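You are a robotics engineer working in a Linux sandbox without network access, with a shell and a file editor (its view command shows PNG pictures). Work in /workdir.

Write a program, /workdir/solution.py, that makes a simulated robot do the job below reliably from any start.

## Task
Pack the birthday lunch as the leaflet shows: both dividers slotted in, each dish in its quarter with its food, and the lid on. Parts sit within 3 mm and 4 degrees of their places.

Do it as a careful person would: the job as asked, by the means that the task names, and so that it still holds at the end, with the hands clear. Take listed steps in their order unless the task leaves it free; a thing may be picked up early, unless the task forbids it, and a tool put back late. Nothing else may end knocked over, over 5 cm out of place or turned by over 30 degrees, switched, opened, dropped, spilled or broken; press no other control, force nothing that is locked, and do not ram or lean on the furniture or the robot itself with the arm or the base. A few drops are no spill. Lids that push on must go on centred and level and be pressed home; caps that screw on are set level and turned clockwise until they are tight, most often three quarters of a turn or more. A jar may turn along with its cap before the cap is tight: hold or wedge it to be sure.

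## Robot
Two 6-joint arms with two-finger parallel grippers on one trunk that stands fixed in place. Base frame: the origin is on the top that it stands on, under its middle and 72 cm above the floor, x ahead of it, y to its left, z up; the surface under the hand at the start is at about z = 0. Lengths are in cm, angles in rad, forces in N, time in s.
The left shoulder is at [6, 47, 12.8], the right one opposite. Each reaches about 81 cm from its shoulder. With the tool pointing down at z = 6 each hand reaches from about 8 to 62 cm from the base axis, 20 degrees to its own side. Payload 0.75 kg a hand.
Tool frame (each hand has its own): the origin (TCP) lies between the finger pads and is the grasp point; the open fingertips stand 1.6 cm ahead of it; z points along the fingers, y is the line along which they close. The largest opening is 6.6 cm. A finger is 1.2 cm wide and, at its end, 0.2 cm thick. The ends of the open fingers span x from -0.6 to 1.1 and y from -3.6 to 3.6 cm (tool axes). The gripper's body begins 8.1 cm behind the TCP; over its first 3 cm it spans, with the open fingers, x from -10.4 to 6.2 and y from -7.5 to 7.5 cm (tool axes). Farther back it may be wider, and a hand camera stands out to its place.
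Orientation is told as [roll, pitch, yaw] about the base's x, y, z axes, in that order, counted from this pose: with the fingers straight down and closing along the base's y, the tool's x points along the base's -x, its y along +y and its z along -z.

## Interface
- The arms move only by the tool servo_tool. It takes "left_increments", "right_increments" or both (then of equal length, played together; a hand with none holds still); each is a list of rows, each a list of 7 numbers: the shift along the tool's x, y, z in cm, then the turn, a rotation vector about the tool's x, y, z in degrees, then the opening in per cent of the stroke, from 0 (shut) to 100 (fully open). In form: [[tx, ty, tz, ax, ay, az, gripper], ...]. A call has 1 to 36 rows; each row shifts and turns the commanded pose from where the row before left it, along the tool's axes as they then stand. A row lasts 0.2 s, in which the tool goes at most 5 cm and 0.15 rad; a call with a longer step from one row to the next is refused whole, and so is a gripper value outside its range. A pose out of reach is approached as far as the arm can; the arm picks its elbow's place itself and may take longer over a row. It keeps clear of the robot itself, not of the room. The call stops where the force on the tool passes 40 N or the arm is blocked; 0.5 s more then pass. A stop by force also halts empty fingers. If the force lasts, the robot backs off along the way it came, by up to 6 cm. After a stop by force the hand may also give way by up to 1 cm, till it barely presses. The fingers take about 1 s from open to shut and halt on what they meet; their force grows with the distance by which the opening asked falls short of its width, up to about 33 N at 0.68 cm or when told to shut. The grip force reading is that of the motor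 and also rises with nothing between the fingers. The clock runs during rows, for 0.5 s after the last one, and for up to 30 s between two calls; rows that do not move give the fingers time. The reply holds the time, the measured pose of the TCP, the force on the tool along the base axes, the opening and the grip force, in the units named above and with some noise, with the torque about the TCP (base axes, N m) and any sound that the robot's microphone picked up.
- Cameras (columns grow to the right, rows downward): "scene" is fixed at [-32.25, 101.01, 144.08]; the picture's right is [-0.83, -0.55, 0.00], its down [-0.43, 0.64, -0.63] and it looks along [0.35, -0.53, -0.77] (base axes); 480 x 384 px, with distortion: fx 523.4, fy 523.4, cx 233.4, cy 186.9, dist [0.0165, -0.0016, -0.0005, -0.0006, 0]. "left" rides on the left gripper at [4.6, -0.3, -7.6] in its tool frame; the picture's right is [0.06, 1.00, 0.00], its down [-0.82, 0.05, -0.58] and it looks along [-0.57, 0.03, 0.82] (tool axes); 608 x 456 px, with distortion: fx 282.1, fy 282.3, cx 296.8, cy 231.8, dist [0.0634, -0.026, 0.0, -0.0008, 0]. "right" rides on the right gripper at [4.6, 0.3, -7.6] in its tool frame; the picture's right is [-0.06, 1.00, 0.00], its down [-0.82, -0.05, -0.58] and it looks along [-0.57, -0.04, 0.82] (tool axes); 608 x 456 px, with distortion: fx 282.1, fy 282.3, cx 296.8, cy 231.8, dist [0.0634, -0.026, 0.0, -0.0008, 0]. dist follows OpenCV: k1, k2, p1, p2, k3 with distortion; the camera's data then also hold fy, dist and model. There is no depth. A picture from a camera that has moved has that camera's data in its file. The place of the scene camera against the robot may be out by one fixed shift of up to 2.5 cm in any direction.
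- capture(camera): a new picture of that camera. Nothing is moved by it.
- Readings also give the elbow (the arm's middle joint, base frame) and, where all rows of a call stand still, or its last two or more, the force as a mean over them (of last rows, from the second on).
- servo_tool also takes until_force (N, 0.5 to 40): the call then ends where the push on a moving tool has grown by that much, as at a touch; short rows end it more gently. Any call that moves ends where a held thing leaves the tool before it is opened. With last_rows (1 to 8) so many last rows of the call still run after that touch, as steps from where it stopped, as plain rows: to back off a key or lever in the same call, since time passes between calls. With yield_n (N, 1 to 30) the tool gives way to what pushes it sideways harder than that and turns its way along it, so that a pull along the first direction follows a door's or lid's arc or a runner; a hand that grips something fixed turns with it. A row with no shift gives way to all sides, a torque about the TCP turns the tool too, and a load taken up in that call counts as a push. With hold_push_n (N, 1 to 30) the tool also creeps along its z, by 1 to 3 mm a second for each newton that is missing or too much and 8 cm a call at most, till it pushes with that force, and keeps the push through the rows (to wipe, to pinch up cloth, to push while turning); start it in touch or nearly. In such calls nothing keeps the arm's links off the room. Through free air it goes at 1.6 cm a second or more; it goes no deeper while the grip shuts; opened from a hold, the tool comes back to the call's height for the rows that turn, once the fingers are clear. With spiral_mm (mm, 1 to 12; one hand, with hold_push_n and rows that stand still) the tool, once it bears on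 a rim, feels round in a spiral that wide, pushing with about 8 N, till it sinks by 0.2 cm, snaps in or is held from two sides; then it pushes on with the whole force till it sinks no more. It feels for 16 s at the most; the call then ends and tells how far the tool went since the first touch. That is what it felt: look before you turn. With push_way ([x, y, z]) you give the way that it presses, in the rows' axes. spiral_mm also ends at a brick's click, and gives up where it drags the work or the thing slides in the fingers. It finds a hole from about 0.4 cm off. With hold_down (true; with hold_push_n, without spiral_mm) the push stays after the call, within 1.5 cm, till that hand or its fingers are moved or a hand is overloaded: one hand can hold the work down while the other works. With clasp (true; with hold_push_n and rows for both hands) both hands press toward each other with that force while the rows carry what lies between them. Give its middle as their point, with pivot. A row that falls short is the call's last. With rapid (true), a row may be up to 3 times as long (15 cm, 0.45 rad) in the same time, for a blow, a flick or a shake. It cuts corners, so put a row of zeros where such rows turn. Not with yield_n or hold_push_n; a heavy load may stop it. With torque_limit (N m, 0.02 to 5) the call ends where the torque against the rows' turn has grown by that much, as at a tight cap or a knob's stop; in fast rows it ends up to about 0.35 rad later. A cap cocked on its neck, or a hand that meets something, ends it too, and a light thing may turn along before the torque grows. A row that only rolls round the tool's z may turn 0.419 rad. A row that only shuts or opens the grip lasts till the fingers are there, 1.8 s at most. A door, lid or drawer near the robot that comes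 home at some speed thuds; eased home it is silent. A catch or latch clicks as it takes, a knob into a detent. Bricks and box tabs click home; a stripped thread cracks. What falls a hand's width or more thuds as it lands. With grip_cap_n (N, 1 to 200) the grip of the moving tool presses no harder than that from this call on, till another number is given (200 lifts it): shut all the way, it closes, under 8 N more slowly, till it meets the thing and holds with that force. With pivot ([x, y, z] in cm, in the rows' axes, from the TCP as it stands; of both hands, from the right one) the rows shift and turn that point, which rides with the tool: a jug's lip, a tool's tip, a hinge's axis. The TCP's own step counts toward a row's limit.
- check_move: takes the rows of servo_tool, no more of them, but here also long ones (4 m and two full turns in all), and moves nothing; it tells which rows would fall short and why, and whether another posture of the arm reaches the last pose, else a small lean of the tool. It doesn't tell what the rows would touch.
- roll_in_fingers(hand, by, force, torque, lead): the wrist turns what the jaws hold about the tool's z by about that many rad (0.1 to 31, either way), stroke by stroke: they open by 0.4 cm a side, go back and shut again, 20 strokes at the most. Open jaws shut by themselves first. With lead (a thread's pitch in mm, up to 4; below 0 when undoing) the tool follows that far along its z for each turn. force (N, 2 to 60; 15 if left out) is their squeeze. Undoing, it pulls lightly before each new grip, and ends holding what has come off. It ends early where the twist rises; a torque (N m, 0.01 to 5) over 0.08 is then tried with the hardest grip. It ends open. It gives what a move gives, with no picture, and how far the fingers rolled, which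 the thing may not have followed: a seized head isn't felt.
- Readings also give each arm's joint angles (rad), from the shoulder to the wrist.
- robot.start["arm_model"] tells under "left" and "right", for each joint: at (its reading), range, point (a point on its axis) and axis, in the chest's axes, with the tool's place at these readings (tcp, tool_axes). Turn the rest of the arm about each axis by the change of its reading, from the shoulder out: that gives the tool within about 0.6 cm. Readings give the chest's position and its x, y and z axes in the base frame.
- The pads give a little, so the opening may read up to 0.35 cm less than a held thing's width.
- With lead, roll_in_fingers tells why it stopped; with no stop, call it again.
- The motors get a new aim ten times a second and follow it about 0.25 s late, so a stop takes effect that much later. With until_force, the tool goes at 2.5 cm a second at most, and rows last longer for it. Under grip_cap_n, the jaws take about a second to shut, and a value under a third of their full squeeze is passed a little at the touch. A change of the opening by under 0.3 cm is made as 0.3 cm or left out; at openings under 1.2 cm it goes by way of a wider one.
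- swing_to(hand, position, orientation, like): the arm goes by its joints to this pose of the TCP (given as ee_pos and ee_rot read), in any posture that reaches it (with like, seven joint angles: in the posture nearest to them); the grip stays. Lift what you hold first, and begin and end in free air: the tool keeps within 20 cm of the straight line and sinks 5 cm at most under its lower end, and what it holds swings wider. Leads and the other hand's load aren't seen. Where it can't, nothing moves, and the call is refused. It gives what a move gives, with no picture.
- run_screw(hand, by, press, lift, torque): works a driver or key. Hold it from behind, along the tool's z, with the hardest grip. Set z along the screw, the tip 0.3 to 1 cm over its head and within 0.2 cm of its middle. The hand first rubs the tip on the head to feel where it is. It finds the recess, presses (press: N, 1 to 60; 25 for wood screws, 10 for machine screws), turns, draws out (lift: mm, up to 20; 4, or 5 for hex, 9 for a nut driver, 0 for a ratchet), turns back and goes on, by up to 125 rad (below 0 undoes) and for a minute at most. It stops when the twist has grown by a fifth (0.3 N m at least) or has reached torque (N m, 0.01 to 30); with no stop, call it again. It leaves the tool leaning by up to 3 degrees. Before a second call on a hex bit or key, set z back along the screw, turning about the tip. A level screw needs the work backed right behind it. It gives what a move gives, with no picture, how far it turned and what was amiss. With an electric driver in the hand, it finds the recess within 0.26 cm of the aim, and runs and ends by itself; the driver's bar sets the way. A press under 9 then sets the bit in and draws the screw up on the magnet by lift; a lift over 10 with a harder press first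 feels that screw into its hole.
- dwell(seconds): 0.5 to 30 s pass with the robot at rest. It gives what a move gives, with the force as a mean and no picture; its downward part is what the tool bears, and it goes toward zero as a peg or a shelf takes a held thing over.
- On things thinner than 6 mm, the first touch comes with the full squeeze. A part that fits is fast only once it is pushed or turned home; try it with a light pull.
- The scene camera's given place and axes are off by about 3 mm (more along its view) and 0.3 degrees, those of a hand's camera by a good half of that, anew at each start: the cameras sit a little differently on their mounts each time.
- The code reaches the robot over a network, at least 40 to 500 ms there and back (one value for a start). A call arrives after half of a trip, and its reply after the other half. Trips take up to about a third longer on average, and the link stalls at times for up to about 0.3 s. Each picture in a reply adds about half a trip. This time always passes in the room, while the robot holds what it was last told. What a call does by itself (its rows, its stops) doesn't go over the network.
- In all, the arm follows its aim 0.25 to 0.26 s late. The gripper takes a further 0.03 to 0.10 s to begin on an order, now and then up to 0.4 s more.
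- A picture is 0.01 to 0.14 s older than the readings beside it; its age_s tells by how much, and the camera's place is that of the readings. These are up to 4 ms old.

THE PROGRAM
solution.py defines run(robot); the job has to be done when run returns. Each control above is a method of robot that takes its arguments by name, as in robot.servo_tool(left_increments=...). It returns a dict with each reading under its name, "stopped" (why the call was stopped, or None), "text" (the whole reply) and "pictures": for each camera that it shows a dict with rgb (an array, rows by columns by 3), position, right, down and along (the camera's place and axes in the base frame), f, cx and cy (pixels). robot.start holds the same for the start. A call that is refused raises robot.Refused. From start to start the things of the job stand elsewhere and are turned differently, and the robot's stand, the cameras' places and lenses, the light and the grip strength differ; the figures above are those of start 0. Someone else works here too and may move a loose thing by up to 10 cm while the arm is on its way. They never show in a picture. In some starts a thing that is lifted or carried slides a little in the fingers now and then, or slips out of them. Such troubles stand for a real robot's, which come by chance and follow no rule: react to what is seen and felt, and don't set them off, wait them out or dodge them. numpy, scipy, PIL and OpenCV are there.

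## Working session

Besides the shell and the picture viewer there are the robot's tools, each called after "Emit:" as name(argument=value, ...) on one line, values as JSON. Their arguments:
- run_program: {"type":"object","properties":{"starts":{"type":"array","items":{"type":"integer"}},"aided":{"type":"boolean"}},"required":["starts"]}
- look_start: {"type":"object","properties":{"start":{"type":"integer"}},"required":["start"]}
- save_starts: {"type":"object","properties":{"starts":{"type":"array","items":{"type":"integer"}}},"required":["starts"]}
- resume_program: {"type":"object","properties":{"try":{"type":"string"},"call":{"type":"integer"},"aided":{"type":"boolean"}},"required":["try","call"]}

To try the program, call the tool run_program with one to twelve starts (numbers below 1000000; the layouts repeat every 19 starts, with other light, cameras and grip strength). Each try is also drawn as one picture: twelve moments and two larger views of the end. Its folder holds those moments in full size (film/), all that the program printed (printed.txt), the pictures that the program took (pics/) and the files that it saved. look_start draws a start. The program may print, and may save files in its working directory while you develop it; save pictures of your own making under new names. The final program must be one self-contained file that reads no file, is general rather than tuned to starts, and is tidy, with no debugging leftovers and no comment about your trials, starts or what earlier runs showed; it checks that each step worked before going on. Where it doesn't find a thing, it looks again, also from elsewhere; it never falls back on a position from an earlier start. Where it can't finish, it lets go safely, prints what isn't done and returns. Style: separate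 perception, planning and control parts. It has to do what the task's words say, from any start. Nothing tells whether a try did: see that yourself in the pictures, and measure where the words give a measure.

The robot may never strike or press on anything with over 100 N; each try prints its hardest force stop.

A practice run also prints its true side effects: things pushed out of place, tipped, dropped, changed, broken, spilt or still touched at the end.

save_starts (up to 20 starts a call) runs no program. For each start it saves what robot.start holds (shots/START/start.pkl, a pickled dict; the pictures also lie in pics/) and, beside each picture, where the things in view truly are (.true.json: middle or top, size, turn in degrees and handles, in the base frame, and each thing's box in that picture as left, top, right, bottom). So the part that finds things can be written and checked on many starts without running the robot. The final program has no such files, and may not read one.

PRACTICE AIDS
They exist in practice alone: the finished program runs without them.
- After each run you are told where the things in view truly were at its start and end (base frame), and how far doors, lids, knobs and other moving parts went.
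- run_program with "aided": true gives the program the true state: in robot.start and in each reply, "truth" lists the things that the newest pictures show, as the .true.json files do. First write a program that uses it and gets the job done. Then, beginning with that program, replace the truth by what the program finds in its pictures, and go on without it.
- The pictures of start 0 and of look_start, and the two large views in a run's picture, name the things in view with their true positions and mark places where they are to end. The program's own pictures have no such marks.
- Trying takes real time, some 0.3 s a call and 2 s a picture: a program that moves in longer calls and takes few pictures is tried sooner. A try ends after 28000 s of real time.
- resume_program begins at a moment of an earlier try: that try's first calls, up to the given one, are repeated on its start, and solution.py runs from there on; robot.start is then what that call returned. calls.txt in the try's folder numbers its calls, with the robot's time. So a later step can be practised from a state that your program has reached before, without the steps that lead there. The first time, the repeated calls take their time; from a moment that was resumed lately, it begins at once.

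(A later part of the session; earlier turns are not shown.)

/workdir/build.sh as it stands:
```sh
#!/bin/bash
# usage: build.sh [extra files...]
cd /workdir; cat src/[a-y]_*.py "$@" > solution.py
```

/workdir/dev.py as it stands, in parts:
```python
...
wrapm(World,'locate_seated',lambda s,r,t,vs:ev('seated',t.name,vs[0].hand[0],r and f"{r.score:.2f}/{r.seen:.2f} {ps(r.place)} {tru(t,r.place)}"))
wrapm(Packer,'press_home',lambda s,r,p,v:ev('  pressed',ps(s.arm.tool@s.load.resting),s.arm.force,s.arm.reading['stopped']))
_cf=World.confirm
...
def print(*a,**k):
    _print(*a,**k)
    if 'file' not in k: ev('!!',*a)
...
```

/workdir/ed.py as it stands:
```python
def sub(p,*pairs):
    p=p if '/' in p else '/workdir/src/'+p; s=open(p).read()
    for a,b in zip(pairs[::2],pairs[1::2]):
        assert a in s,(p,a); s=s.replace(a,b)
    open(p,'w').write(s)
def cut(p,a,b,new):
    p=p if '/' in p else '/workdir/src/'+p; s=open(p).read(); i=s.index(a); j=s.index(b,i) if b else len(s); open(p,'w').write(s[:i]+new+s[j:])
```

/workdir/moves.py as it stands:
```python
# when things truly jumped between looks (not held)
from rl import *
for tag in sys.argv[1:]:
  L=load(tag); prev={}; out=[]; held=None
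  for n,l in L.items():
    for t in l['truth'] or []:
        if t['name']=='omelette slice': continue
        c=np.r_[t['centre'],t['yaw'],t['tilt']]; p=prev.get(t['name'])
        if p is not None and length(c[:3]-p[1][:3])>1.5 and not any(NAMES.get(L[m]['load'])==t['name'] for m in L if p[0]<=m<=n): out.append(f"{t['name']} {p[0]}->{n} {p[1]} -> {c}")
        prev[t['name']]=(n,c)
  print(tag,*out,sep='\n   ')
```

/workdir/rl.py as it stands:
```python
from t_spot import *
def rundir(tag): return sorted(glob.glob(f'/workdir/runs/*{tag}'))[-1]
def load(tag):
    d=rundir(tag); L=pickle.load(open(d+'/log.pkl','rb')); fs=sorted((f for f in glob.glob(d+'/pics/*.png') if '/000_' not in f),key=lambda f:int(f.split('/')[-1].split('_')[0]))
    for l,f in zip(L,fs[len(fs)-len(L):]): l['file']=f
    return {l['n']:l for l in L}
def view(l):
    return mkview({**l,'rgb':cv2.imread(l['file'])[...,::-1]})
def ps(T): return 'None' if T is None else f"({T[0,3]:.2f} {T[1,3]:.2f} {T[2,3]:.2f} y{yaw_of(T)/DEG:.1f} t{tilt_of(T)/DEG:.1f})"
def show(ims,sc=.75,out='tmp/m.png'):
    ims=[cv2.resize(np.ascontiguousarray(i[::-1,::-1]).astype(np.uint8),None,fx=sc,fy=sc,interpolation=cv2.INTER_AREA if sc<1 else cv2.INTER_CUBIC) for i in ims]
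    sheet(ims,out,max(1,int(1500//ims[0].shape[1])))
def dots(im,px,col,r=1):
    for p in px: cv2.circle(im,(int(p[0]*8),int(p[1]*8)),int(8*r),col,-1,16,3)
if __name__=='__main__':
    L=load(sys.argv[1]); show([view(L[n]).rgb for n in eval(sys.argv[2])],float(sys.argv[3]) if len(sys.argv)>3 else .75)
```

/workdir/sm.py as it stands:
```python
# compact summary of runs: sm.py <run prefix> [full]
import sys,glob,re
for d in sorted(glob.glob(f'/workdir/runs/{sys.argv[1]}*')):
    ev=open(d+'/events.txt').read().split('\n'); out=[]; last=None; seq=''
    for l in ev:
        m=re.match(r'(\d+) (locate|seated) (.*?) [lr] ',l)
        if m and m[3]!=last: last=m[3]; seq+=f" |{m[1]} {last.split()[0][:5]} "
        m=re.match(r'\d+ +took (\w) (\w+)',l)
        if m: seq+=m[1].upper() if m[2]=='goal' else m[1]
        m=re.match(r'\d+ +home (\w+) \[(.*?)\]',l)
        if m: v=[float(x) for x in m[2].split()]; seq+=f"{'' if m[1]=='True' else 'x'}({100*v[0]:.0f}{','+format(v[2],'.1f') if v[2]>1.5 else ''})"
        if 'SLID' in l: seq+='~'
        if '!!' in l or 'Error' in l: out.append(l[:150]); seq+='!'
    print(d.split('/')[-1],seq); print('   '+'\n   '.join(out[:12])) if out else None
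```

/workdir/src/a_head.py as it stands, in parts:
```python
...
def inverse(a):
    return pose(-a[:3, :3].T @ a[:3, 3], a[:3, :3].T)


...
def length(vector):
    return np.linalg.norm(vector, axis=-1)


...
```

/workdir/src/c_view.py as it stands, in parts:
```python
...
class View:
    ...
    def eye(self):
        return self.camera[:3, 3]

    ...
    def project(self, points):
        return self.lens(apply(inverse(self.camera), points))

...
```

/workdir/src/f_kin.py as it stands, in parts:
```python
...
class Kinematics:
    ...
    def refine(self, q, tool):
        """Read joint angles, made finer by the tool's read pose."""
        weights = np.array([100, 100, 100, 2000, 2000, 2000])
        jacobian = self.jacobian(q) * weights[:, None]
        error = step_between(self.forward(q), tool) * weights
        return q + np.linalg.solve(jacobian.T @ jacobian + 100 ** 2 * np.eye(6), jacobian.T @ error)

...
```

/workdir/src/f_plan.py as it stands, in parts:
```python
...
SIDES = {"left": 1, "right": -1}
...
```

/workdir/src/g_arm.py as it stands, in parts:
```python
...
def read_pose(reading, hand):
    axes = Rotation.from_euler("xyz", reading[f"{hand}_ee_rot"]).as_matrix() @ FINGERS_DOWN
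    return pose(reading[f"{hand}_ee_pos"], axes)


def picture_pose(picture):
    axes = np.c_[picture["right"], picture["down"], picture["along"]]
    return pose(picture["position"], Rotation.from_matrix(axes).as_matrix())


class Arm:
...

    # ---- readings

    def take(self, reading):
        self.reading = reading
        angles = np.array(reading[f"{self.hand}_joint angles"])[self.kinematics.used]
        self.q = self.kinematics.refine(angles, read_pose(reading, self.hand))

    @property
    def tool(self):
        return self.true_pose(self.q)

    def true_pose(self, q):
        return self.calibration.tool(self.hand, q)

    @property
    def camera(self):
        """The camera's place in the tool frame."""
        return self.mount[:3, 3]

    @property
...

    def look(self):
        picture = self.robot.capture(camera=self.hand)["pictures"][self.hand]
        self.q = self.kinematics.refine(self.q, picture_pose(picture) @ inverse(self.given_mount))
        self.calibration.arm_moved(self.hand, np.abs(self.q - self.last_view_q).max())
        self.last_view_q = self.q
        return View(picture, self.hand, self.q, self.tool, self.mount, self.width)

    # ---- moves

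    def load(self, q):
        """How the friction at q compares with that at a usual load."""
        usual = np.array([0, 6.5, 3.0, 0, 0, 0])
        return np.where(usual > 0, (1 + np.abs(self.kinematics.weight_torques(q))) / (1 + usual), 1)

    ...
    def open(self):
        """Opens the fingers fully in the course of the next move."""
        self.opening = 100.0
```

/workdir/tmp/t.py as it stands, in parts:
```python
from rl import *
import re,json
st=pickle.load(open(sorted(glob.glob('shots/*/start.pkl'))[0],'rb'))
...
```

```bash
cd /workdir && sed -i 's/^import re,json/import re,json\nexec(open("src\/g_arm.py").read())/' tmp/t.py && ./py tmp/t.py; cat start0/pics/000_left.json
```

```text
{'position': array([25.99, 17.26, 34.31]), 'right': array([-0.06,  1.  ,  0.01]), 'down': array([0.82, 0.04, 0.57]), 'along': array([ 0.57,  0.04, -0.82]), 'f': 282.1, 'cx': 296.8, 'cy': 231.8, 'fy': 282.3, 'dist': array([ 0.06, -0.03,  0.  , -0.  ,  0.  ]), 'model': 'radial', 'age_s': 0.027}
027_start56 l 53 base [-0.05  0.1  -0.02] cam [-0.   -0.58  8.93] res [0.02 0.02 0.03] | tool only [ 0.03 -0.57  8.94] [0.03 0.03 0.03]
027_start56 r 212 base [-0.02 -0.05 -0.05] cam [-0.   -0.56  8.89] res [0.02 0.02 0.03] | tool only [-0.   -0.59  8.94] [0.02 0.02 0.03]
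027_start57 l 114 base [ 0.08  0.05 -0.04] cam [ 0.   -0.57  8.9 ] res [0.02 0.02 0.03] | tool only [ 0.02 -0.59  8.94] [0.02 0.02 0.03]
027_start57 r 86 base [-0.05  0.02 -0.07] cam [-0.   -0.55  8.88] res [0.02 0.02 0.03] | tool only [ 0.   -0.59  8.93] [0.03 0.02 0.03]
027_start58 l 45 base [ 0.07  0.04 -0.01] cam [-0.01 -0.58  8.92] res [0.02 0.02 0.02] | tool only [ 0.01 -0.55  8.94] [0.03 0.03 0.02]
027_start58 r 157 base [-0.02  0.02 -0.01] cam [-0.   -0.57  8.91] res [0.02 0.01 0.02] | tool only [ 0.01 -0.58  8.92] [0.02 0.02 0.02]
027_start60 l 181 base [ 0.02  0.09 -0.03] cam [ 0.   -0.57  8.9 ] res [0.02 0.02 0.02] | tool only [-0.01 -0.58  8.93] [0.02 0.02 0.02]
027_start60 r 80 base [-0.04 -0.   -0.02] cam [ 0.   -0.57  8.91] res [0.01 0.02 0.02] | tool only [ 0.01 -0.59  8.93] [0.01 0.02 0.02]
027_start61 l 106 base [-0.01 -0.08 -0.03] cam [ 0.   -0.58  8.91] res [0.02 0.02 0.02] | tool only [-0.01 -0.6   8.93] [0.02 0.02 0.02]
027_start61 r 85 base [ 0.07  0.02 -0.02] cam [ 0.01 -0.58  8.92] res [0.02 0.02 0.02] | tool only [-0.   -0.59  8.93] [0.02 0.02 0.02]
027_start63 l 58 base [-0.06 -0.01 -0.03] cam [-0.   -0.57  8.89] res [0.02 0.01 0.02] | tool only [ 0.01 -0.6   8.92] [0.02 0.02 0.02]
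027_start63 r 137 base [ 0.02 -0.04 -0.03] cam [ 0.   -0.56  8.9 ] res [0.01 0.02 0.02] | tool only [-0.02 -0.58  8.92] [0.02 0.02 0.02]
027_start65 l 175 base [ 0.05 -0.01 -0.02] cam [-0.   -0.57  8.91] res [0.02 0.02 0.02] | tool only [-0.02 -0.56  8.93] [0.02 0.02 0.02]
027_start65 r 30 base [-0.    0.06 -0.04] cam [-0.   -0.57  8.9 ] res [0.01 0.01 0.02] | tool only [ 0.   -0.6   8.93] [0.02 0.02 0.02]
027_start66 l 97 base [ 0.08  0.   -0.05] cam [ 0.   -0.56  8.89] res [0.02 0.02 0.02] | tool only [-0.01 -0.59  8.93] [0.02 0.02 0.02]
027_start66 r 61 base [-0.01  0.04 -0.02] cam [ 0.   -0.57  8.91] res [0.02 0.02 0.03] | tool only [ 0.02 -0.58  8.93] [0.02 0.02 0.03]
{"position": [25.99, 17.26, 34.31], "right": [-0.0552, 0.9984, 0.014], "down": [0.8225, 0.0374, 0.5675], "along": [0.566, 0.0428, -0.8233], "f": 282.1, "cx": 296.8, "cy": 231.8, "fy": 282.3, "dist": [0.0634, -0.026, 0.0, -0.0008, 0], "model": "radial", "age_s": 0.027}
```

```bash
cd /workdir && cat > tmp/t.py <<'EOF'
from rl import *
import re,json
exec(open("src/g_arm.py").read())
allr=[]
for run in [d.split('/')[-1] for d in sorted(glob.glob('runs/027*'))]:
    L=load(run); D={}
    for l in open(f'runs/{run}/texts.txt'):
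        m=re.match(r'(\d+) servo_tool (\w+) t=(\S+) pos=(\[.*?\])',l)
        if m: D[int(m[1])]=np.array(eval(m[4]))
    for h in SIDES:
        A=[];b=[];k=[]
        for n,l in L.items():
            if n-1 in D and l['hand']==h:
                j=json.load(open(l['file'][:-4]+'.json')); P=picture_pose(j)
                A.append(np.hstack([np.eye(3),P[:3,:3]])); b.append(D[n-1]-P[:3,3]); k.append((D[n-1][2]<8.5,bool(l['load'])))
        A=np.vstack(A); b=np.concatenate(b); x=np.linalg.lstsq(A,b,rcond=None)[0]
        allr.append(np.c_[(A@x-b).reshape(-1,3),k])
R=np.vstack(allr)
for lo in(0,1):
  for ld in(0,1):
    m=(R[:,3]==lo)&(R[:,4]==ld); print('low',lo,'load',ld,m.sum(),np.percentile(length(R[m,:2]),[50,90,99,100]),np.percentile(abs(R[m,2]),[50,90,99,100]))
EOF
./py tmp/t.py
```

```text
low 0 load 0 1370 [0.02 0.04 0.06 0.13] [0.01 0.03 0.04 0.09]
low 0 load 1 491 [0.02 0.04 0.06 0.08] [0.02 0.04 0.08 0.11]
low 1 load 0 443 [0.02 0.04 0.05 0.08] [0.02 0.05 0.1  0.18]
low 1 load 1 176 [0.02 0.04 0.05 0.06] [0.02 0.07 0.13 0.21]
```

```bash
cd /workdir && cat > tmp/e.py <<'EOF'
from ed import *
sub('g_arm.py','''    def look(self):
        picture = self.robot.capture(camera=self.hand)["pictures"][self.hand]
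        self.q = self.kinematics.refine(self.q, picture_pose(picture) @ inverse(self.given_mount))
''','''    def look(self):
        """Takes a picture. Its pose tells how far the arm has sunk since the last reading; sideways
        the reading is kept, since moves are steered by that and the two differ in their bias."""
        picture = self.robot.capture(camera=self.hand)["pictures"][self.hand]
        tool = picture_pose(picture) @ inverse(self.given_mount)
        tool[:2, 3] = read_pose(self.reading, self.hand)[:2, 3]
        self.q = self.kinematics.refine(self.q, tool)
''','''    @property
    def force(self):
        return np.array(self.reading[f"{self.hand}_ft_force"])

''','')
sub('/workdir/dev.py',"s.arm.force","s.arm.reading[s.arm.hand+'_ft_force']")
EOF
./py tmp/e.py && ./build.sh dev.py && ./py -c "import solution" && rm -f events.txt && echo ok
```

```text
ok
```

Emit:
run_program(starts=[56,57,60,72,59,62], aided=true)

```text
start 56: the program ran to its end; ended at 1117 s after 694 calls; force stops 0; side effects: none; picture: runs/030_start56/film.png
truly, at the start (base frame, cm): lacquer lunch case middle [28.0, -15.0, 2.8], turned -90.0 degrees; long divider middle [29.5, -35.0, 2.8], turned 0.0 degrees; short divider middle [29.5, -39.4, 2.8], turned 0.0 degrees; blue oblong dish middle [44.2, 20.3, 1.8], turned -102.0 degrees; green oblong dish middle [41.6, 8.1, 1.8], turned -102.0 degrees; white round dish middle [35.4, 18.1, 2.2], turned -102.0 degrees; pink round dish middle [32.8, 5.8, 2.2], turned -102.0 degrees; grilled salmon piece middle [25.5, 24.8, 1.8], turned -102.0 degrees; omelette slice middle [16.2, 28.5, 1.2], turned -55.0 degrees; omelette slice middle [10.4, 14.7, 1.2], turned -60.0 degrees; simmered pumpkin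 piece middle [34.9, 31.1, 1.5], turned 97.0 degrees; moulded rice middle [28.5, 12.6, 2.4], turned -102.0 degrees; lacquer lid middle [30.5, -53.5, 1.5], turned 0.0 degrees; cypress serving board middle [33.0, 14.5, 0.4], turned -102.0 degrees; birthday lunch leaflet middle [55.9, -16.5, 13.3], turned -89.0 degrees; divider stand middle [29.5, -37.2, 1.0], turned 0.0 degrees
truly, at the end (base frame, cm): lacquer lunch case middle [28.0, -15.1, 2.8], turned -90.0 degrees; simmered pumpkin piece middle [32.6, -20.7, 2.5], turned -90.0 degrees; lacquer lid middle [28.0, -15.1, 6.4], turned 90.0 degrees; divider stand middle [29.5, -37.3, 1.0], turned 0.0 degrees; cypress serving board middle [33.0, 14.5, 0.4], turned -102.0 degrees; birthday lunch leaflet middle [55.9, -16.5, 13.3], turned -89.0 degrees
white dish: the white dish lies elsewhere than it was seen
packed
calls 694 t 1116.4

start 57: the program ran to its end; ended at 931 s after 641 calls; force stops 0; side effects: none; picture: runs/030_start57/film.png
truly, at the start (base frame, cm): lacquer lunch case middle [27.2, -3.6, 2.8], turned -88.0 degrees; long divider middle [29.5, -20.0, 2.8], turned 0.0 degrees; short divider middle [29.5, -24.4, 2.8], turned 0.0 degrees; blue oblong dish middle [44.2, 35.3, 1.8], turned -102.0 degrees; green oblong dish middle [41.6, 23.1, 1.8], turned -102.0 degrees; white round dish middle [35.4, 33.1, 2.2], turned -102.0 degrees; pink round dish middle [32.8, 20.9, 2.2], turned -102.0 degrees; grilled salmon piece middle [25.5, 39.8, 1.8], turned -102.0 degrees; omelette slice middle [22.4, 39.8, 2.0], turned 169.0 degrees; omelette slice middle [19.3, 25.5, 2.0], turned 139.0 degrees; simmered pumpkin piece middle [32.0, 41.5, 2.3], turned -102.0 degrees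; moulded rice middle [26.6, 31.4, 2.4], turned -156.0 degrees; lacquer lid middle [30.5, -38.5, 1.5], turned 0.0 degrees; cypress serving board middle [33.0, 29.5, 0.4], turned -102.0 degrees; divider stand middle [29.5, -22.2, 1.0], turned 0.0 degrees; birthday lunch leaflet middle [56.2, -1.8, 13.3], turned -92.0 degrees
truly, at the end (base frame, cm): lacquer lunch case middle [27.2, -3.5, 2.8], turned -88.0 degrees; long divider middle [27.2, -3.5, 2.6], turned -88.0 degrees; short divider middle [27.2, -3.5, 2.6], turned 2.0 degrees; blue oblong dish middle [31.7, 2.4, 1.6], turned -88.0 degrees; green oblong dish middle [22.7, -9.3, 1.6], turned 93.0 degrees; white round dish middle [32.0, -9.0, 2.0], turned -26.0 degrees; pink round dish middle [22.3, 2.0, 2.0], turned 161.0 degrees; grilled salmon piece middle [31.7, 2.5, 2.0], turned -88.0 degrees; omelette slice middle [22.6, -7.5, 2.2], turned -89.0 degrees; omelette slice middle [22.6, -11.4, 2.2], turned -89.0 degrees; simmered pumpkin piece middle [32.0, -9.2, 2.5], turned -89.0 degrees; moulded rice middle [22.3, 2.2, 2.6], turned -160.0 degrees; lacquer lid middle [27.2, -3.6, 6.4], turned 92.0 degrees; cypress serving board middle [33.0, 29.5, 0.4], turned -102.0 degrees; divider stand middle [29.4, -22.5, 1.0], turned 0.0 degrees
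white dish: the white dish is no longer where it was
white dish: the white dish is no longer where it was
packed
calls 641 t 931.2

start 60: the program ran to its end; ended at 1110 s after 827 calls; force stops 1, the hardest at 41 N; side effects: none; picture: runs/030_start60/film.png
truly, at the start (base frame, cm): lacquer lunch case middle [26.9, -1.0, 2.8], turned -94.0 degrees; long divider middle [29.5, -20.0, 2.8], turned 0.0 degrees; short divider middle [29.5, -24.4, 2.8], turned 0.0 degrees; blue oblong dish middle [45.0, 35.6, 1.8], turned -104.0 degrees; green oblong dish middle [42.0, 23.5, 1.8], turned -104.0 degrees; white round dish middle [36.2, 33.6, 2.2], turned -104.0 degrees; pink round dish middle [33.2, 21.5, 2.2], turned -104.0 degrees; grilled salmon piece middle [30.4, 41.5, 1.8], turned 93.0 degrees; omelette slice middle [24.3, 31.9, 2.0], turned -104.0 degrees; omelette slice middle [16.1, 20.0, 1.7], turned -120.0 degrees; simmered pumpkin piece middle [38.3, 46.8, 1.5], turned -11.0 degrees; moulded rice middle [29.1, 28.3, 2.4], turned -104.0 degrees; lacquer lid middle [30.5, -38.5, 1.5], turned 0.0 degrees; cypress serving board middle [33.7, 30.1, 0.4], turned -104.0 degrees; divider stand middle [29.5, -22.2, 1.0], turned 0.0 degrees; birthday lunch leaflet middle [57.1, -0.4, 13.3], turned -91.0 degrees
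truly, at the end (base frame, cm): lacquer lunch case middle [26.7, -1.2, 2.8], turned -94.0 degrees; long divider middle [26.7, -1.2, 2.6], turned -94.0 degrees; short divider middle [26.6, -1.2, 2.6], turned -4.0 degrees; blue oblong dish middle [31.9, 4.3, 1.6], turned -94.0 degrees; green oblong dish middle [21.7, -6.7, 1.6], turned -95.0 degrees; white round dish middle [30.9, -7.3, 2.0], turned 94.0 degrees; pink round dish middle [22.4, 5.0, 2.0], turned 163.0 degrees; grilled salmon piece middle [32.0, 4.3, 2.0], turned -92.0 degrees; omelette slice middle [21.8, -4.6, 2.2], turned -94.0 degrees; omelette slice middle [21.4, -8.6, 2.2], turned -95.0 degrees; simmered pumpkin piece middle [30.9, -7.4, 2.5], turned 85.0 degrees; moulded rice middle [22.4, 5.0, 2.6], turned 49.0 degrees; lacquer lid middle [26.7, -1.2, 6.4], turned 86.0 degrees; cypress serving board middle [33.7, 30.1, 0.4], turned -104.0 degrees; divider stand middle [29.5, -22.3, 1.0], turned 0.0 degrees
pumpkin: the left arm stopped: stopped in row 1 (left hand): the force on the tool passed its limit at 41 N (the readings are from after the stop); the commanded pose is now the measured one
lid: the lid is no longer where it was
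lid: the lid lies elsewhere than it was seen
packed
calls 827 t 1109.7

start 72: the program ran to its end; ended at 975 s after 708 calls; force stops 0; side effects: none; picture: runs/030_start72/film.png
truly, at the start (base frame, cm): lacquer lunch case middle [26.5, -6.8, 2.8], turned -93.0 degrees; long divider middle [29.5, -25.0, 2.8], turned 0.0 degrees; short divider middle [29.5, -29.4, 2.8], turned 0.0 degrees; blue oblong dish middle [44.2, 30.3, 1.8], turned -102.0 degrees; green oblong dish middle [41.6, 18.1, 1.8], turned -102.0 degrees; white round dish middle [35.4, 28.1, 2.2], turned -102.0 degrees; pink round dish middle [32.8, 15.9, 2.2], turned -102.0 degrees; grilled salmon piece middle [27.2, 37.6, 1.8], turned 15.0 degrees; omelette slice middle [15.5, 32.1, 1.2], turned 95.0 degrees; omelette slice middle [20.3, 28.5, 2.0], turned 85.0 degrees; simmered pumpkin piece middle [34.0, 42.7, 1.5], turned -9.0 degrees; moulded rice middle [28.5, 22.6, 2.4], turned -102.0 degrees; lacquer lid middle [30.5, -43.5, 1.5], turned 0.0 degrees; cypress serving board middle [33.0, 24.5, 0.4], turned -102.0 degrees; birthday lunch leaflet middle [56.2, -10.2, 13.3], turned -93.0 degrees; divider stand middle [29.5, -27.2, 1.0], turned 0.0 degrees
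truly, at the end (base frame, cm): lacquer lunch case middle [26.6, -6.7, 2.8], turned -93.0 degrees; long divider middle [26.5, -6.7, 2.6], turned -93.0 degrees; short divider middle [26.5, -6.8, 2.6], turned -3.0 degrees; blue oblong dish middle [31.6, -1.2, 1.6], turned 86.0 degrees; green oblong dish middle [21.5, -12.3, 1.6], turned 87.0 degrees; white round dish middle [30.8, -12.7, 2.0], turned 115.0 degrees; pink round dish middle [22.2, -0.7, 2.0], turned 149.0 degrees; grilled salmon piece middle [31.6, -1.2, 2.0], turned -92.0 degrees; omelette slice middle [21.4, -14.2, 2.2], turned -93.0 degrees; omelette slice middle [21.6, -10.3, 2.2], turned -94.0 degrees; simmered pumpkin piece middle [30.9, -12.7, 2.5], turned 87.0 degrees; moulded rice middle [22.3, -0.7, 2.6], turned 122.0 degrees; lacquer lid middle [26.6, -6.8, 6.4], turned 87.0 degrees; divider stand middle [29.5, -27.2, 1.0], turned 0.0 degrees; cypress serving board middle [33.0, 24.5, 0.4], turned -102.0 degrees; birthday lunch leaflet middle [56.2, -10.2, 13.3], turned -93.0 degrees
pumpkin: the left arm stopped: stopped in row 5 (left hand): the held thing left the tool; the commanded pose is now the measured one
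The pumpkin slipped out of the fingers.
packed
calls 708 t 974.9

start 59: the program ran to its end; ended at 1152 s after 710 calls; force stops 0; side effects: none; picture: runs/030_start59/film.png
truly, at the start (base frame, cm): lacquer lunch case middle [26.8, -6.1, 2.8], turned -93.0 degrees; long divider middle [29.5, -25.0, 2.8], turned 0.0 degrees; short divider middle [29.5, -29.4, 2.8], turned 0.0 degrees; blue oblong dish middle [44.2, 30.3, 1.8], turned -102.0 degrees; green oblong dish middle [41.6, 18.1, 1.8], turned -102.0 degrees; white round dish middle [35.4, 28.1, 2.2], turned -102.0 degrees; pink round dish middle [32.8, 15.8, 2.2], turned -102.0 degrees; grilled salmon piece middle [24.8, 41.4, 1.7], turned -40.0 degrees; omelette slice middle [23.6, 26.0, 2.0], turned -102.0 degrees; omelette slice middle [16.5, 15.8, 1.7], turned -42.0 degrees; simmered pumpkin piece middle [36.5, 35.7, 2.3], turned 51.0 degrees; moulded rice middle [28.5, 22.6, 2.4], turned -102.0 degrees; lacquer lid middle [30.5, -43.5, 1.5], turned 0.0 degrees; cypress serving board middle [33.0, 24.5, 0.4], turned -102.0 degrees; birthday lunch leaflet middle [55.5, -5.0, 13.3], turned -90.0 degrees; divider stand middle [29.5, -27.2, 1.0], turned 0.0 degrees
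truly, at the end (base frame, cm): lacquer lunch case middle [26.6, -6.4, 2.8], turned -93.0 degrees; simmered pumpkin piece middle [31.0, -12.5, 2.5], turned 87.0 degrees; lacquer lid middle [26.7, -6.4, 6.4], turned 87.0 degrees; divider stand middle [29.5, -27.3, 1.0], turned 0.0 degrees; cypress serving board middle [33.0, 24.5, 0.4], turned -102.0 degrees
long divider: the long divider has slid in the fingers
short divider: the short divider lies elsewhere than it was seen
white dish: the white dish is no longer where it was
white dish: the white dish lies elsewhere than it was seen
white dish: the right arm stopped: stopped in row 5 (right hand): the held thing left the tool; the commanded pose is now the measured one
The white dish slipped out of the fingers.
lid: the lid has slid in the fingers
packed
calls 710 t 1152.2

start 62: the program ran to its end; ended at 943 s after 656 calls; force stops 0; side effects: none; picture: runs/030_start62/film.png
truly, at the start (base frame, cm): lacquer lunch case middle [28.0, -5.0, 2.8], turned -90.0 degrees; long divider middle [28.3, -24.8, 2.8], turned 1.0 degrees; short divider middle [28.3, -29.2, 2.8], turned 1.0 degrees; blue oblong dish middle [44.2, 30.3, 1.8], turned -102.0 degrees; green oblong dish middle [41.6, 18.1, 1.8], turned -102.0 degrees; white round dish middle [35.4, 28.1, 2.2], turned -102.0 degrees; pink round dish middle [32.8, 15.8, 2.2], turned -102.0 degrees; grilled salmon piece middle [25.3, 39.0, 1.8], turned -178.0 degrees; omelette slice middle [16.4, 36.3, 1.2], turned 128.0 degrees; omelette slice middle [15.3, 19.2, 1.2], turned -83.0 degrees; simmered pumpkin piece middle [32.0, 36.5, 2.3], turned -102.0 degrees; moulded rice middle [28.5, 22.6, 2.4], turned -102.0 degrees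; lacquer lid middle [30.5, -43.5, 1.5], turned 0.0 degrees; cypress serving board middle [33.0, 24.5, 0.4], turned -102.0 degrees; birthday lunch leaflet middle [55.9, -5.3, 13.3], turned -91.0 degrees; divider stand middle [28.3, -27.0, 1.0], turned 1.0 degrees
truly, at the end (base frame, cm): lacquer lunch case middle [28.0, -5.2, 2.8], turned -90.0 degrees; simmered pumpkin piece middle [32.7, -11.0, 2.5], turned -89.0 degrees; lacquer lid middle [28.0, -5.3, 6.4], turned 90.0 degrees; divider stand middle [28.3, -26.9, 1.0], turned 0.0 degrees; cypress serving board middle [33.0, 24.5, 0.4], turned -102.0 degrees
omelette: the omelette is not where it was seen
packed
calls 656 t 943.2
```

```bash
cd /workdir && ./py sm.py 030 && ./py acc.py 030 && ./py acc2.py 030
```

```text
030_start56  |37 long R(9) |73 short R(23) |108 pink Rx(20)R(6) |168 white l!R(12) |234 green lR~~(11) |294 blue Lx(36,3.1)R(10) |365 omele R~(15)lR~x(23)R~x(23)R~~(13) |508 salmo L(6) |538 rice L(15) |573 pumpk lR(17) |630 pink (3) |634 white (13) |638 green (13) |642 blue (8) |646 omele (18)(17) |654 salmo (13) |658 rice (15) |662 pumpk (17) |666 lid R(19)
   190 !! white dish: the white dish lies elsewhere than it was seen
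030_start57  |39 long R(13) |75 short R(19) |121 pink L(11) |153 white !!L(14) |198 green L(10) |241 blue L~x(23)L~(6) |317 omele lR(14)L~(16) |413 salmo L~x(45)L(14) |484 rice L(10) |515 pumpk L(14) |564 pink (13) |569 white (11) |573 green (9) |577 blue (10) |581 omele (10)(16) |589 salmo (18) |593 rice (15) |598 pumpk (14) |604 lid R(7)
   155 !! white dish: the white dish is no longer where it was
   162 !! white dish: the white dish is no longer where it was
030_start59  |39 long R~!R(19) |97 short !R(5) |152 pink L(9) |196 white !!l!!R(1) |278 green L~x(21,3.0)R(4) |353 blue L(7) |397 omele l~Rx(19)R~(9)L(13) |507 salmo L(12) |535 rice L(5) |561 pumpk lR(7) |616 pink (12) |620 white (6) |624 green (3) |628 blue (13) |632 omele (9)(9) |640 salmo (11) |644 rice (6) |648 pumpk (8) |653 lid R~!R(13)
   52 !! long divider: the long divider has slid in the fingers
   113 !! short divider: the short divider lies elsewhere than it was seen
   198 !! white dish: the white dish is no longer where it was
   202 !! white dish: the white dish lies elsewhere than it was seen
   238 !! white dish: the right arm stopped: stopped in row 5 (right hand): the held thing left the tool; the commanded pose is now the measured one
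   239 !! The white dish slipped out of the fingers.
   667 !! lid: the lid has slid in the fingers
030_start60  |37 long R(17) |75 short R(8) |110 pink L~(6) |141 white L(11) |171 green Lx(29)R(14) |238 blue L(11) |272 omele L(9)Lx(19)Rx(23)R(16) |422 salmo Lx(18)L(10) |477 rice L(3) |509 pumpk L(13) |538 pink (6) |542 white (10) |547 green (17) |551 blue (11) |555 omele (12)(12) |563 salmo (10,1.7) |567 rice (7) |571 pumpk x(138,28.4)L!L(7) |655 pink (5) |659 white x(27)R(4) |693 green (17) |697 blue (15) |701 omele (13)(17) |709 salmo (11,1.6) |713 rice (6) |717 pumpk x(18,24.8)R(9) |748 pink (5) |752 white (3) |756 green (17) |760 blue (15) |764 omele (13)(18) |772 salmo (13,1.8) |776 rice (5) |780 pumpk (8) |784 lid !!R(4)
   595 !! pumpkin: the left arm stopped: stopped in row 1 (left hand): the force on the tool passed its limit at 41 N (the readings are from after the st
   790 !! lid: the lid is no longer where it was
   794 !! lid: the lid lies elsewhere than it was seen
030_start62  |39 long R(14) |70 short R(12) |120 pink L(2) |150 white lR(2) |203 green Lx(22,1.8)R(3) |283 blue L~(8,1.9) |321 omele !lR(18)L~x(26)R~(6) |459 salmo L(6) |491 rice L(3) |519 pumpk lR(2) |582 pink (1) |586 white (1) |590 green (4) |594 blue (6,1.9) |598 omele (18)(8) |607 salmo (4) |611 rice (4) |615 pumpk (2) |619 lid R(4)
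   321 !! omelette: the omelette is not where it was seen
030_start72  |39 long R(2) |73 short R(6) |114 pink L(9) |145 white lR(3) |200 green Lx(19,2.6)R(11) |279 blue L(7) |307 omele l~R(10)L~(8) |399 salmo L~(7) |431 rice L(12) |461 pumpk !!L(16) |543 pink (12) |548 white x(27)R(12) |583 green (10) |587 blue (7) |591 omele (10)(6) |599 salmo (6) |603 rice (12) |607 pumpk x(14,25.6)R(12) |641 pink (9) |645 white (13) |649 green (9) |653 blue (9) |657 omele (9)(8) |665 salmo (7) |669 rice (12) |673 pumpk (12) |677 lid R(5)
   492 !! pumpkin: the left arm stopped: stopped in row 5 (left hand): the held thing left the tool; the commanded pose is now the measured one
   493 !! The pumpkin slipped out of the fingers.
blue dish  (-5.8, 4.7) n17 meas-true [-0.02  0.03] sd [0.05 0.04] | placed n8 med [0.07 0.03] sd [0.06 0.09] | final rms 0.10 top [0.11 0.12 0.15]
green dish (5.8, -4.7) n19 meas-true [-0.   -0.02] sd [0.06 0.05] | placed n10 med [0.06 0.04] sd [0.11 0.14] | final rms 0.11 top [0.1  0.12 0.18]
omelette   (3.8, -4.7) n20 meas-true [0.01 0.03] sd [0.06 0.05] | placed n11 med [-0.02  0.01] sd [0.14 0.1 ] | final rms 0.11 top [0.09 0.11 0.18]
omelette   (7.8, -4.7) n16 meas-true [0.   0.03] sd [0.05 0.06] | placed n7 med [-0.03  0.02] sd [0.08 0.11] | final rms 0.14 top [0.11 0.18 0.25]
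pink dish  (-5.8, -4.7) n16 meas-true [-0.02 -0.01] sd [0.05 0.06] | placed n7 med [0.03 0.02] sd [0.07 0.11] | final rms 0.11 top [0.13 0.14 0.18]
pumpkin    (5.8, 4.7) n17 meas-true [0.01 0.04] sd [0.04 0.03] | placed n9 med [ 0.03 -0.05] sd [0.1  0.06] | final rms 0.14 top [0.18 0.2  0.2 ]
rice       (-5.8, -4.7) n15 meas-true [-0.01  0.02] sd [0.06 0.06] | placed n6 med [ 0.02 -0.  ] sd [0.1  0.06] | final rms 0.08 top [0.08 0.1  0.12]
salmon     (-5.8, 4.7) n17 meas-true [-0.03  0.02] sd [0.04 0.06] | placed n8 med [0.   0.04] sd [0.13 0.05] | final rms 0.08 top [0.08 0.11 0.13]
white dish (5.8, 4.7) n17 meas-true [0.03 0.01] sd [0.06 0.06] | placed n8 med [-0.05 -0.01] sd [0.07 0.08] | final rms 0.14 top [0.18 0.19 0.2 ]
pink dish   n7 reg [ 0.01 -0.  ] sd [0.11 0.05] steady sd [0.03 0.05] final sd [0.11 0.07] rest [-0.01 -0.03] sd [0.05 0.03] | tool axes: reg [0.08 0.03] [0.08 0.04] rest [-0.02  0.  ] [0.04 0.05]
white dish  n8 reg [-0.04  0.02] sd [0.1  0.02] steady sd [0.04 0.04] final sd [0.08 0.07] rest [0.01 0.01] sd [0.05 0.07] | tool axes: reg [0.04 0.  ] [0.08 0.04] rest [-0.01  0.01] [0.06 0.06]
green dish  n10 reg [-0.04  0.02] sd [0.15 0.07] steady sd [0.04 0.05] final sd [0.13 0.11] rest [ 0.08 -0.04] sd [0.2  0.06] | tool axes: reg [0.01 0.05] [0.07 0.15] rest [ 0.03 -0.04] [0.07 0.21]
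blue dish   n8 reg [0.17 0.  ] sd [0.09 0.06] steady sd [0.03 0.05] final sd [0.08 0.06] rest [-0.12 -0.04] sd [0.1  0.05] | tool axes: reg [-0.03  0.11] [0.05 0.16] rest [ 0.02 -0.06] [0.06 0.14]
omelette    n18 reg [ 0.03 -0.02] sd [0.07 0.08] steady sd [0.03 0.03] final sd [0.11 0.12] rest [0.01 0.03] sd [0.07 0.08] | tool axes: reg [ 0.09 -0.01] [0.05 0.06] rest [-0.01  0.01] [0.07 0.07]
salmon      n8 reg [0.02 0.02] sd [0.06 0.04] steady sd [0.03 0.02] final sd [0.06 0.13] rest [0.   0.05] sd [0.03 0.13] | tool axes: reg [0.03 0.02] [0.04 0.06] rest [ 0.04 -0.  ] [0.13 0.03]
rice        n6 reg [-0.   -0.05] sd [0.02 0.07] steady sd [0.02 0.02] final sd [0.06 0.1 ] rest [-0.01  0.01] sd [0.06 0.06] | tool axes: reg [ 0.04 -0.  ] [0.05 0.07] rest [0.02 0.02] [0.06 0.05]
pumpkin     n9 reg [-0.02 -0.02] sd [0.09 0.09] steady sd [0.05 0.07] final sd [0.06 0.1 ] rest [-0.06  0.03] sd [0.09 0.12] | tool axes: reg [-0.01  0.02] [0.06 0.08] rest [ 0.   -0.04] [0.1  0.08]
```

```bash
cd /workdir && awk '$1>=505 && $1<=660' runs/030_start60/events.txt | grep -v "leads\|inhand" | grep -v "home True" | cut -c1-150; awk '$1>=585 && $1<=600' runs/030_start60/texts.txt | cut -c1-110; ./py moves.py 030_start60
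```

```text
505 locate rice l 0.87/1.00 (22.51 5.00 1.00 y-167.2 t0.0) true(22.4 5.0 1.0 y49.0 t0)
509 locate pumpkin l 0.50/1.00 (38.94 46.35 0.00 y-11.6 t0.0) true(38.3 46.8 0.0 y-11.0 t90)
511   confirm 0.58/1.00 [-0.02  0.1  -0.    0.2 ]
516   confirm 0.48/1.00 [-0.01 -0.02 -0.   -0.11]
520   took l goal cost 3.8 pitch 12 w 2.87
527   rim False (26.71 -1.19 0.00 y-95.1 t0.0)
528   steady True 0 [-0.04 -0.   -0.03  0.02  0.27 -0.16]
534 locate pumpkin l 0.46/1.00 (30.79 -7.49 1.01 y85.2 t0.0) true(30.8 -7.4 1.0 y85.0 t90)
538 locate pink dish l 0.97/0.88 (22.48 5.02 0.61 y-95.0 t0.0) true(22.4 5.0 0.6 y163.0 t0)
542 locate white dish l 0.96/0.96 (30.82 -7.49 0.61 y2.5 t0.0) true(30.9 -7.3 0.6 y160.0 t0)
547 locate green dish l 0.85/0.80 (21.63 -6.67 0.62 y84.1 t0.1) true(21.7 -6.7 0.6 y-95.0 t0)
551 locate blue dish l 0.82/0.82 (32.05 4.19 0.62 y85.4 t0.0) true(31.9 4.3 0.6 y-94.0 t0)
555 locate omelette l 0.85/1.00 (21.37 -8.58 1.00 y-95.6 t0.0) true(21.4 -8.6 1.0 y-95.0 t0)
559 locate omelette l 0.88/1.00 (21.81 -4.62 1.00 y-94.9 t0.0) true(21.8 -4.6 1.0 y-94.0 t0)
563 locate salmon l 0.86/0.98 (32.05 4.16 1.00 y-93.5 t0.0) true(31.9 4.3 1.0 y-92.0 t0)
567 locate rice l 0.87/1.00 (22.55 4.98 1.00 y-167.3 t0.1) true(22.4 5.0 1.0 y49.0 t0)
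571 locate pumpkin l 0.54/1.00 (32.23 -7.60 2.95 y56.5 t91.2) true(30.8 -7.4 1.0 y85.0 t90)
571   home False [ 1.38  1.95 28.35 91.2 ] (5.88 6.04 2.95 y151.6 t91.2)
573   confirm 0.50/0.69 [ 0.01 -0.01 -0.13  0.02]
578   confirm 0.61/0.35 [ 0.    0.01 -0.05  0.  ]
585   took l goal cost 17.8 pitch 45 w 2.97
595 !! pumpkin: the left arm stopped: stopped in row 1 (left hand): the force on the tool passed its limit at 41 N (the readings are from after the st
613 locate pumpkin l 0.81/1.00 (11.67 17.51 0.00 y-0.0 t0.0) true(11.3 17.3 0.0 y-89.0 t0)
616   confirm 0.79/1.00 [-0.04  0.   -0.    0.  ]
622   confirm 0.75/1.00 [ 0.02  0.03 -0.   -0.02]
627   took l goal cost 3.7 pitch 12 w 2.97
638   rim False (26.75 -1.20 0.00 y-95.1 t0.0)
644   steady True 5 [-0.   -0.04  0.1   0.23 -0.56 -0.35]
651 locate pumpkin l 0.74/1.00 (30.92 -7.49 1.00 y-5.1 t0.0) true(30.9 -7.4 1.0 y175.0 t0)
655 locate pink dish l 0.93/0.85 (22.53 5.01 0.61 y-94.4 t0.0) true(22.4 5.0 0.6 y163.0 t0)
659 locate white dish l 0.96/0.87 (30.84 -7.69 0.61 y0.7 t0.0) true(30.9 -7.6 0.6 y159.0 t0)
659   home False [0.27 0.01 0.   0.03] (6.08 4.65 0.61 y95.9 t0.0)
585 servo_tool left t=778.4 pos=[30.87, -5.92, 9.85] F=[-0.5, -1.3, -1.6] w=2.97 ff=3.2 | left joints allow a 
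586 capture left t=None pos=None F=None w=None ff=None | taken
587 servo_tool left t=785.1 pos=[29.6, -3.91, 7.71] F=[0.3, -1.2, 1.6] w=2.97 ff=3.5 | left joints allow a tur
588 capture left t=None pos=None F=None w=None ff=None | taken
589 servo_tool left t=786.5 pos=[29.79, -3.71, 9.61] F=[0.9, -0.1, -2.3] w=2.97 ff=2.7 | left joints allow a t
590 servo_tool left t=787.5 pos=[31.79, -4.4, 8.66] F=[-1.8, 2.2, 0.1] w=2.97 ff=2.6 | left joints allow a tur
591 servo_tool left t=788.5 pos=[31.76, -4.46, 9.46] F=[1.3, -1.8, -0.8] w=2.97 ff=2.8 | left joints allow a t
592 servo_tool left t=789.8 pos=[31.85, -4.4, 6.08] F=[-2.6, 3.3, 18.3] w=2.97 ff=2.8 | left joints allow a tu
593 capture left t=None pos=None F=None w=None ff=None | taken
594 servo_tool left t=791.8 pos=[32.4, -4.9, 6.47] F=[-5.2, 8.0, 35.8] w=2.97 ff=3.0 | left joints allow a tur
595 servo_tool left t=792.5 pos=[32.28, -4.94, 6.45] F=[-0.9, 0.5, 1.3] w=2.97 ff=2.8 | left joints allow a tu
596 servo_tool left t=793.6 pos=[32.34, -5.03, 6.6] F=[0.7, -1.7, -1.2] w=2.97 ff=3.2 | left joints allow a tu
597 servo_tool left t=794.9 pos=[32.54, -5.13, 11.02] F=[-1.3, 0.7, -2.1] w=2.97 ff=3.2 | left joints allow a 
598 capture left t=None pos=None F=None w=None ff=None | taken
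599 servo_tool left t=803.2 pos=[9.07, 17.81, 15.02] F=[0.1, -1.2, -0.1] w=2.97 ff=3.1 | left joints allow a t
600 servo_tool left t=806.4 pos=[10.19, 19.44, 9.0] F=[0.4, -0.8, 1.6] w=2.97 ff=3.0 | left joints allow a tur
030_start60
   simmered pumpkin piece 672->676 [ 30.9  -7.4   2.5 175.    0. ] -> [ 30.9  -7.4   8.7 176.    0. ]
   simmered pumpkin piece 676->678 [ 30.9  -7.4   8.7 176.    0. ] -> [ 25.   -5.3   8.9 110.    0. ]
   simmered pumpkin piece 678->682 [ 25.   -5.3   8.9 110.    0. ] -> [ 31.2  -7.3   4.4 111.    0. ]
   simmered pumpkin piece 682->687 [ 31.2  -7.3   4.4 111.    0. ] -> [ 31.1  -7.3   2.5 110.    0. ]
   lacquer lid 788->790 [ 30.5 -38.5   1.5   0.    0. ] -> [ 31.2 -44.    1.5   0.    0. ]
```

```bash
cd /workdir && cat > tmp/t.py <<'EOF'
from rl import *
L=load('030_start60'); ims=[]
for n in (507,509,532,534,569,571,611,613):
    n=min(L,key=lambda m:abs(m-n)); l=L[n]; v=view(l); t=[t for t in l['truth'] if 'pump' in t['name']][0]
    p=v.project(np.array([t['centre']],float))[0].astype(int); p=np.clip(p,70,[538,386])
    ims.append(v.rgb[p[1]-70:p[1]+70,p[0]-70:p[0]+70]); print(n,t)
show(ims,2.6)
EOF
./py tmp/t.py
```

```text
507 {'name': 'simmered pumpkin piece', 'centre': [38.3, 46.8, 1.5], 'size': [3.0, 3.0, 2.9], 'yaw': -11.0, 'tilt': 90, 'foot_top_z': [0.0, 3.0]}
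509 {'name': 'simmered pumpkin piece', 'centre': [38.3, 46.8, 1.5], 'size': [3.0, 3.0, 2.9], 'yaw': -11.0, 'tilt': 90, 'foot_top_z': [0.0, 3.0]}
532 {'name': 'simmered pumpkin piece', 'centre': [30.8, -7.4, 2.5], 'size': [3.0, 3.0, 2.9], 'yaw': 85.0, 'tilt': 90, 'foot_top_z': [1.0, 4.0]}
534 {'name': 'simmered pumpkin piece', 'centre': [30.8, -7.4, 2.5], 'size': [3.0, 3.0, 2.9], 'yaw': 85.0, 'tilt': 90, 'foot_top_z': [1.0, 4.0]}
569 {'name': 'simmered pumpkin piece', 'centre': [30.8, -7.4, 2.5], 'size': [3.0, 3.0, 2.9], 'yaw': 85.0, 'tilt': 90, 'foot_top_z': [1.0, 4.0]}
571 {'name': 'simmered pumpkin piece', 'centre': [30.8, -7.4, 2.5], 'size': [3.0, 3.0, 2.9], 'yaw': 85.0, 'tilt': 90, 'foot_top_z': [1.0, 4.0]}
611 {'name': 'simmered pumpkin piece', 'centre': [11.3, 17.3, 1.5], 'size': [3.0, 3.0, 2.9], 'yaw': -89.0, 'tilt': 0, 'foot_top_z': [0.0, 2.9]}
613 {'name': 'simmered pumpkin piece', 'centre': [11.3, 17.3, 1.5], 'size': [3.0, 3.0, 2.9], 'yaw': -89.0, 'tilt': 0, 'foot_top_z': [0.0, 2.9]}
```

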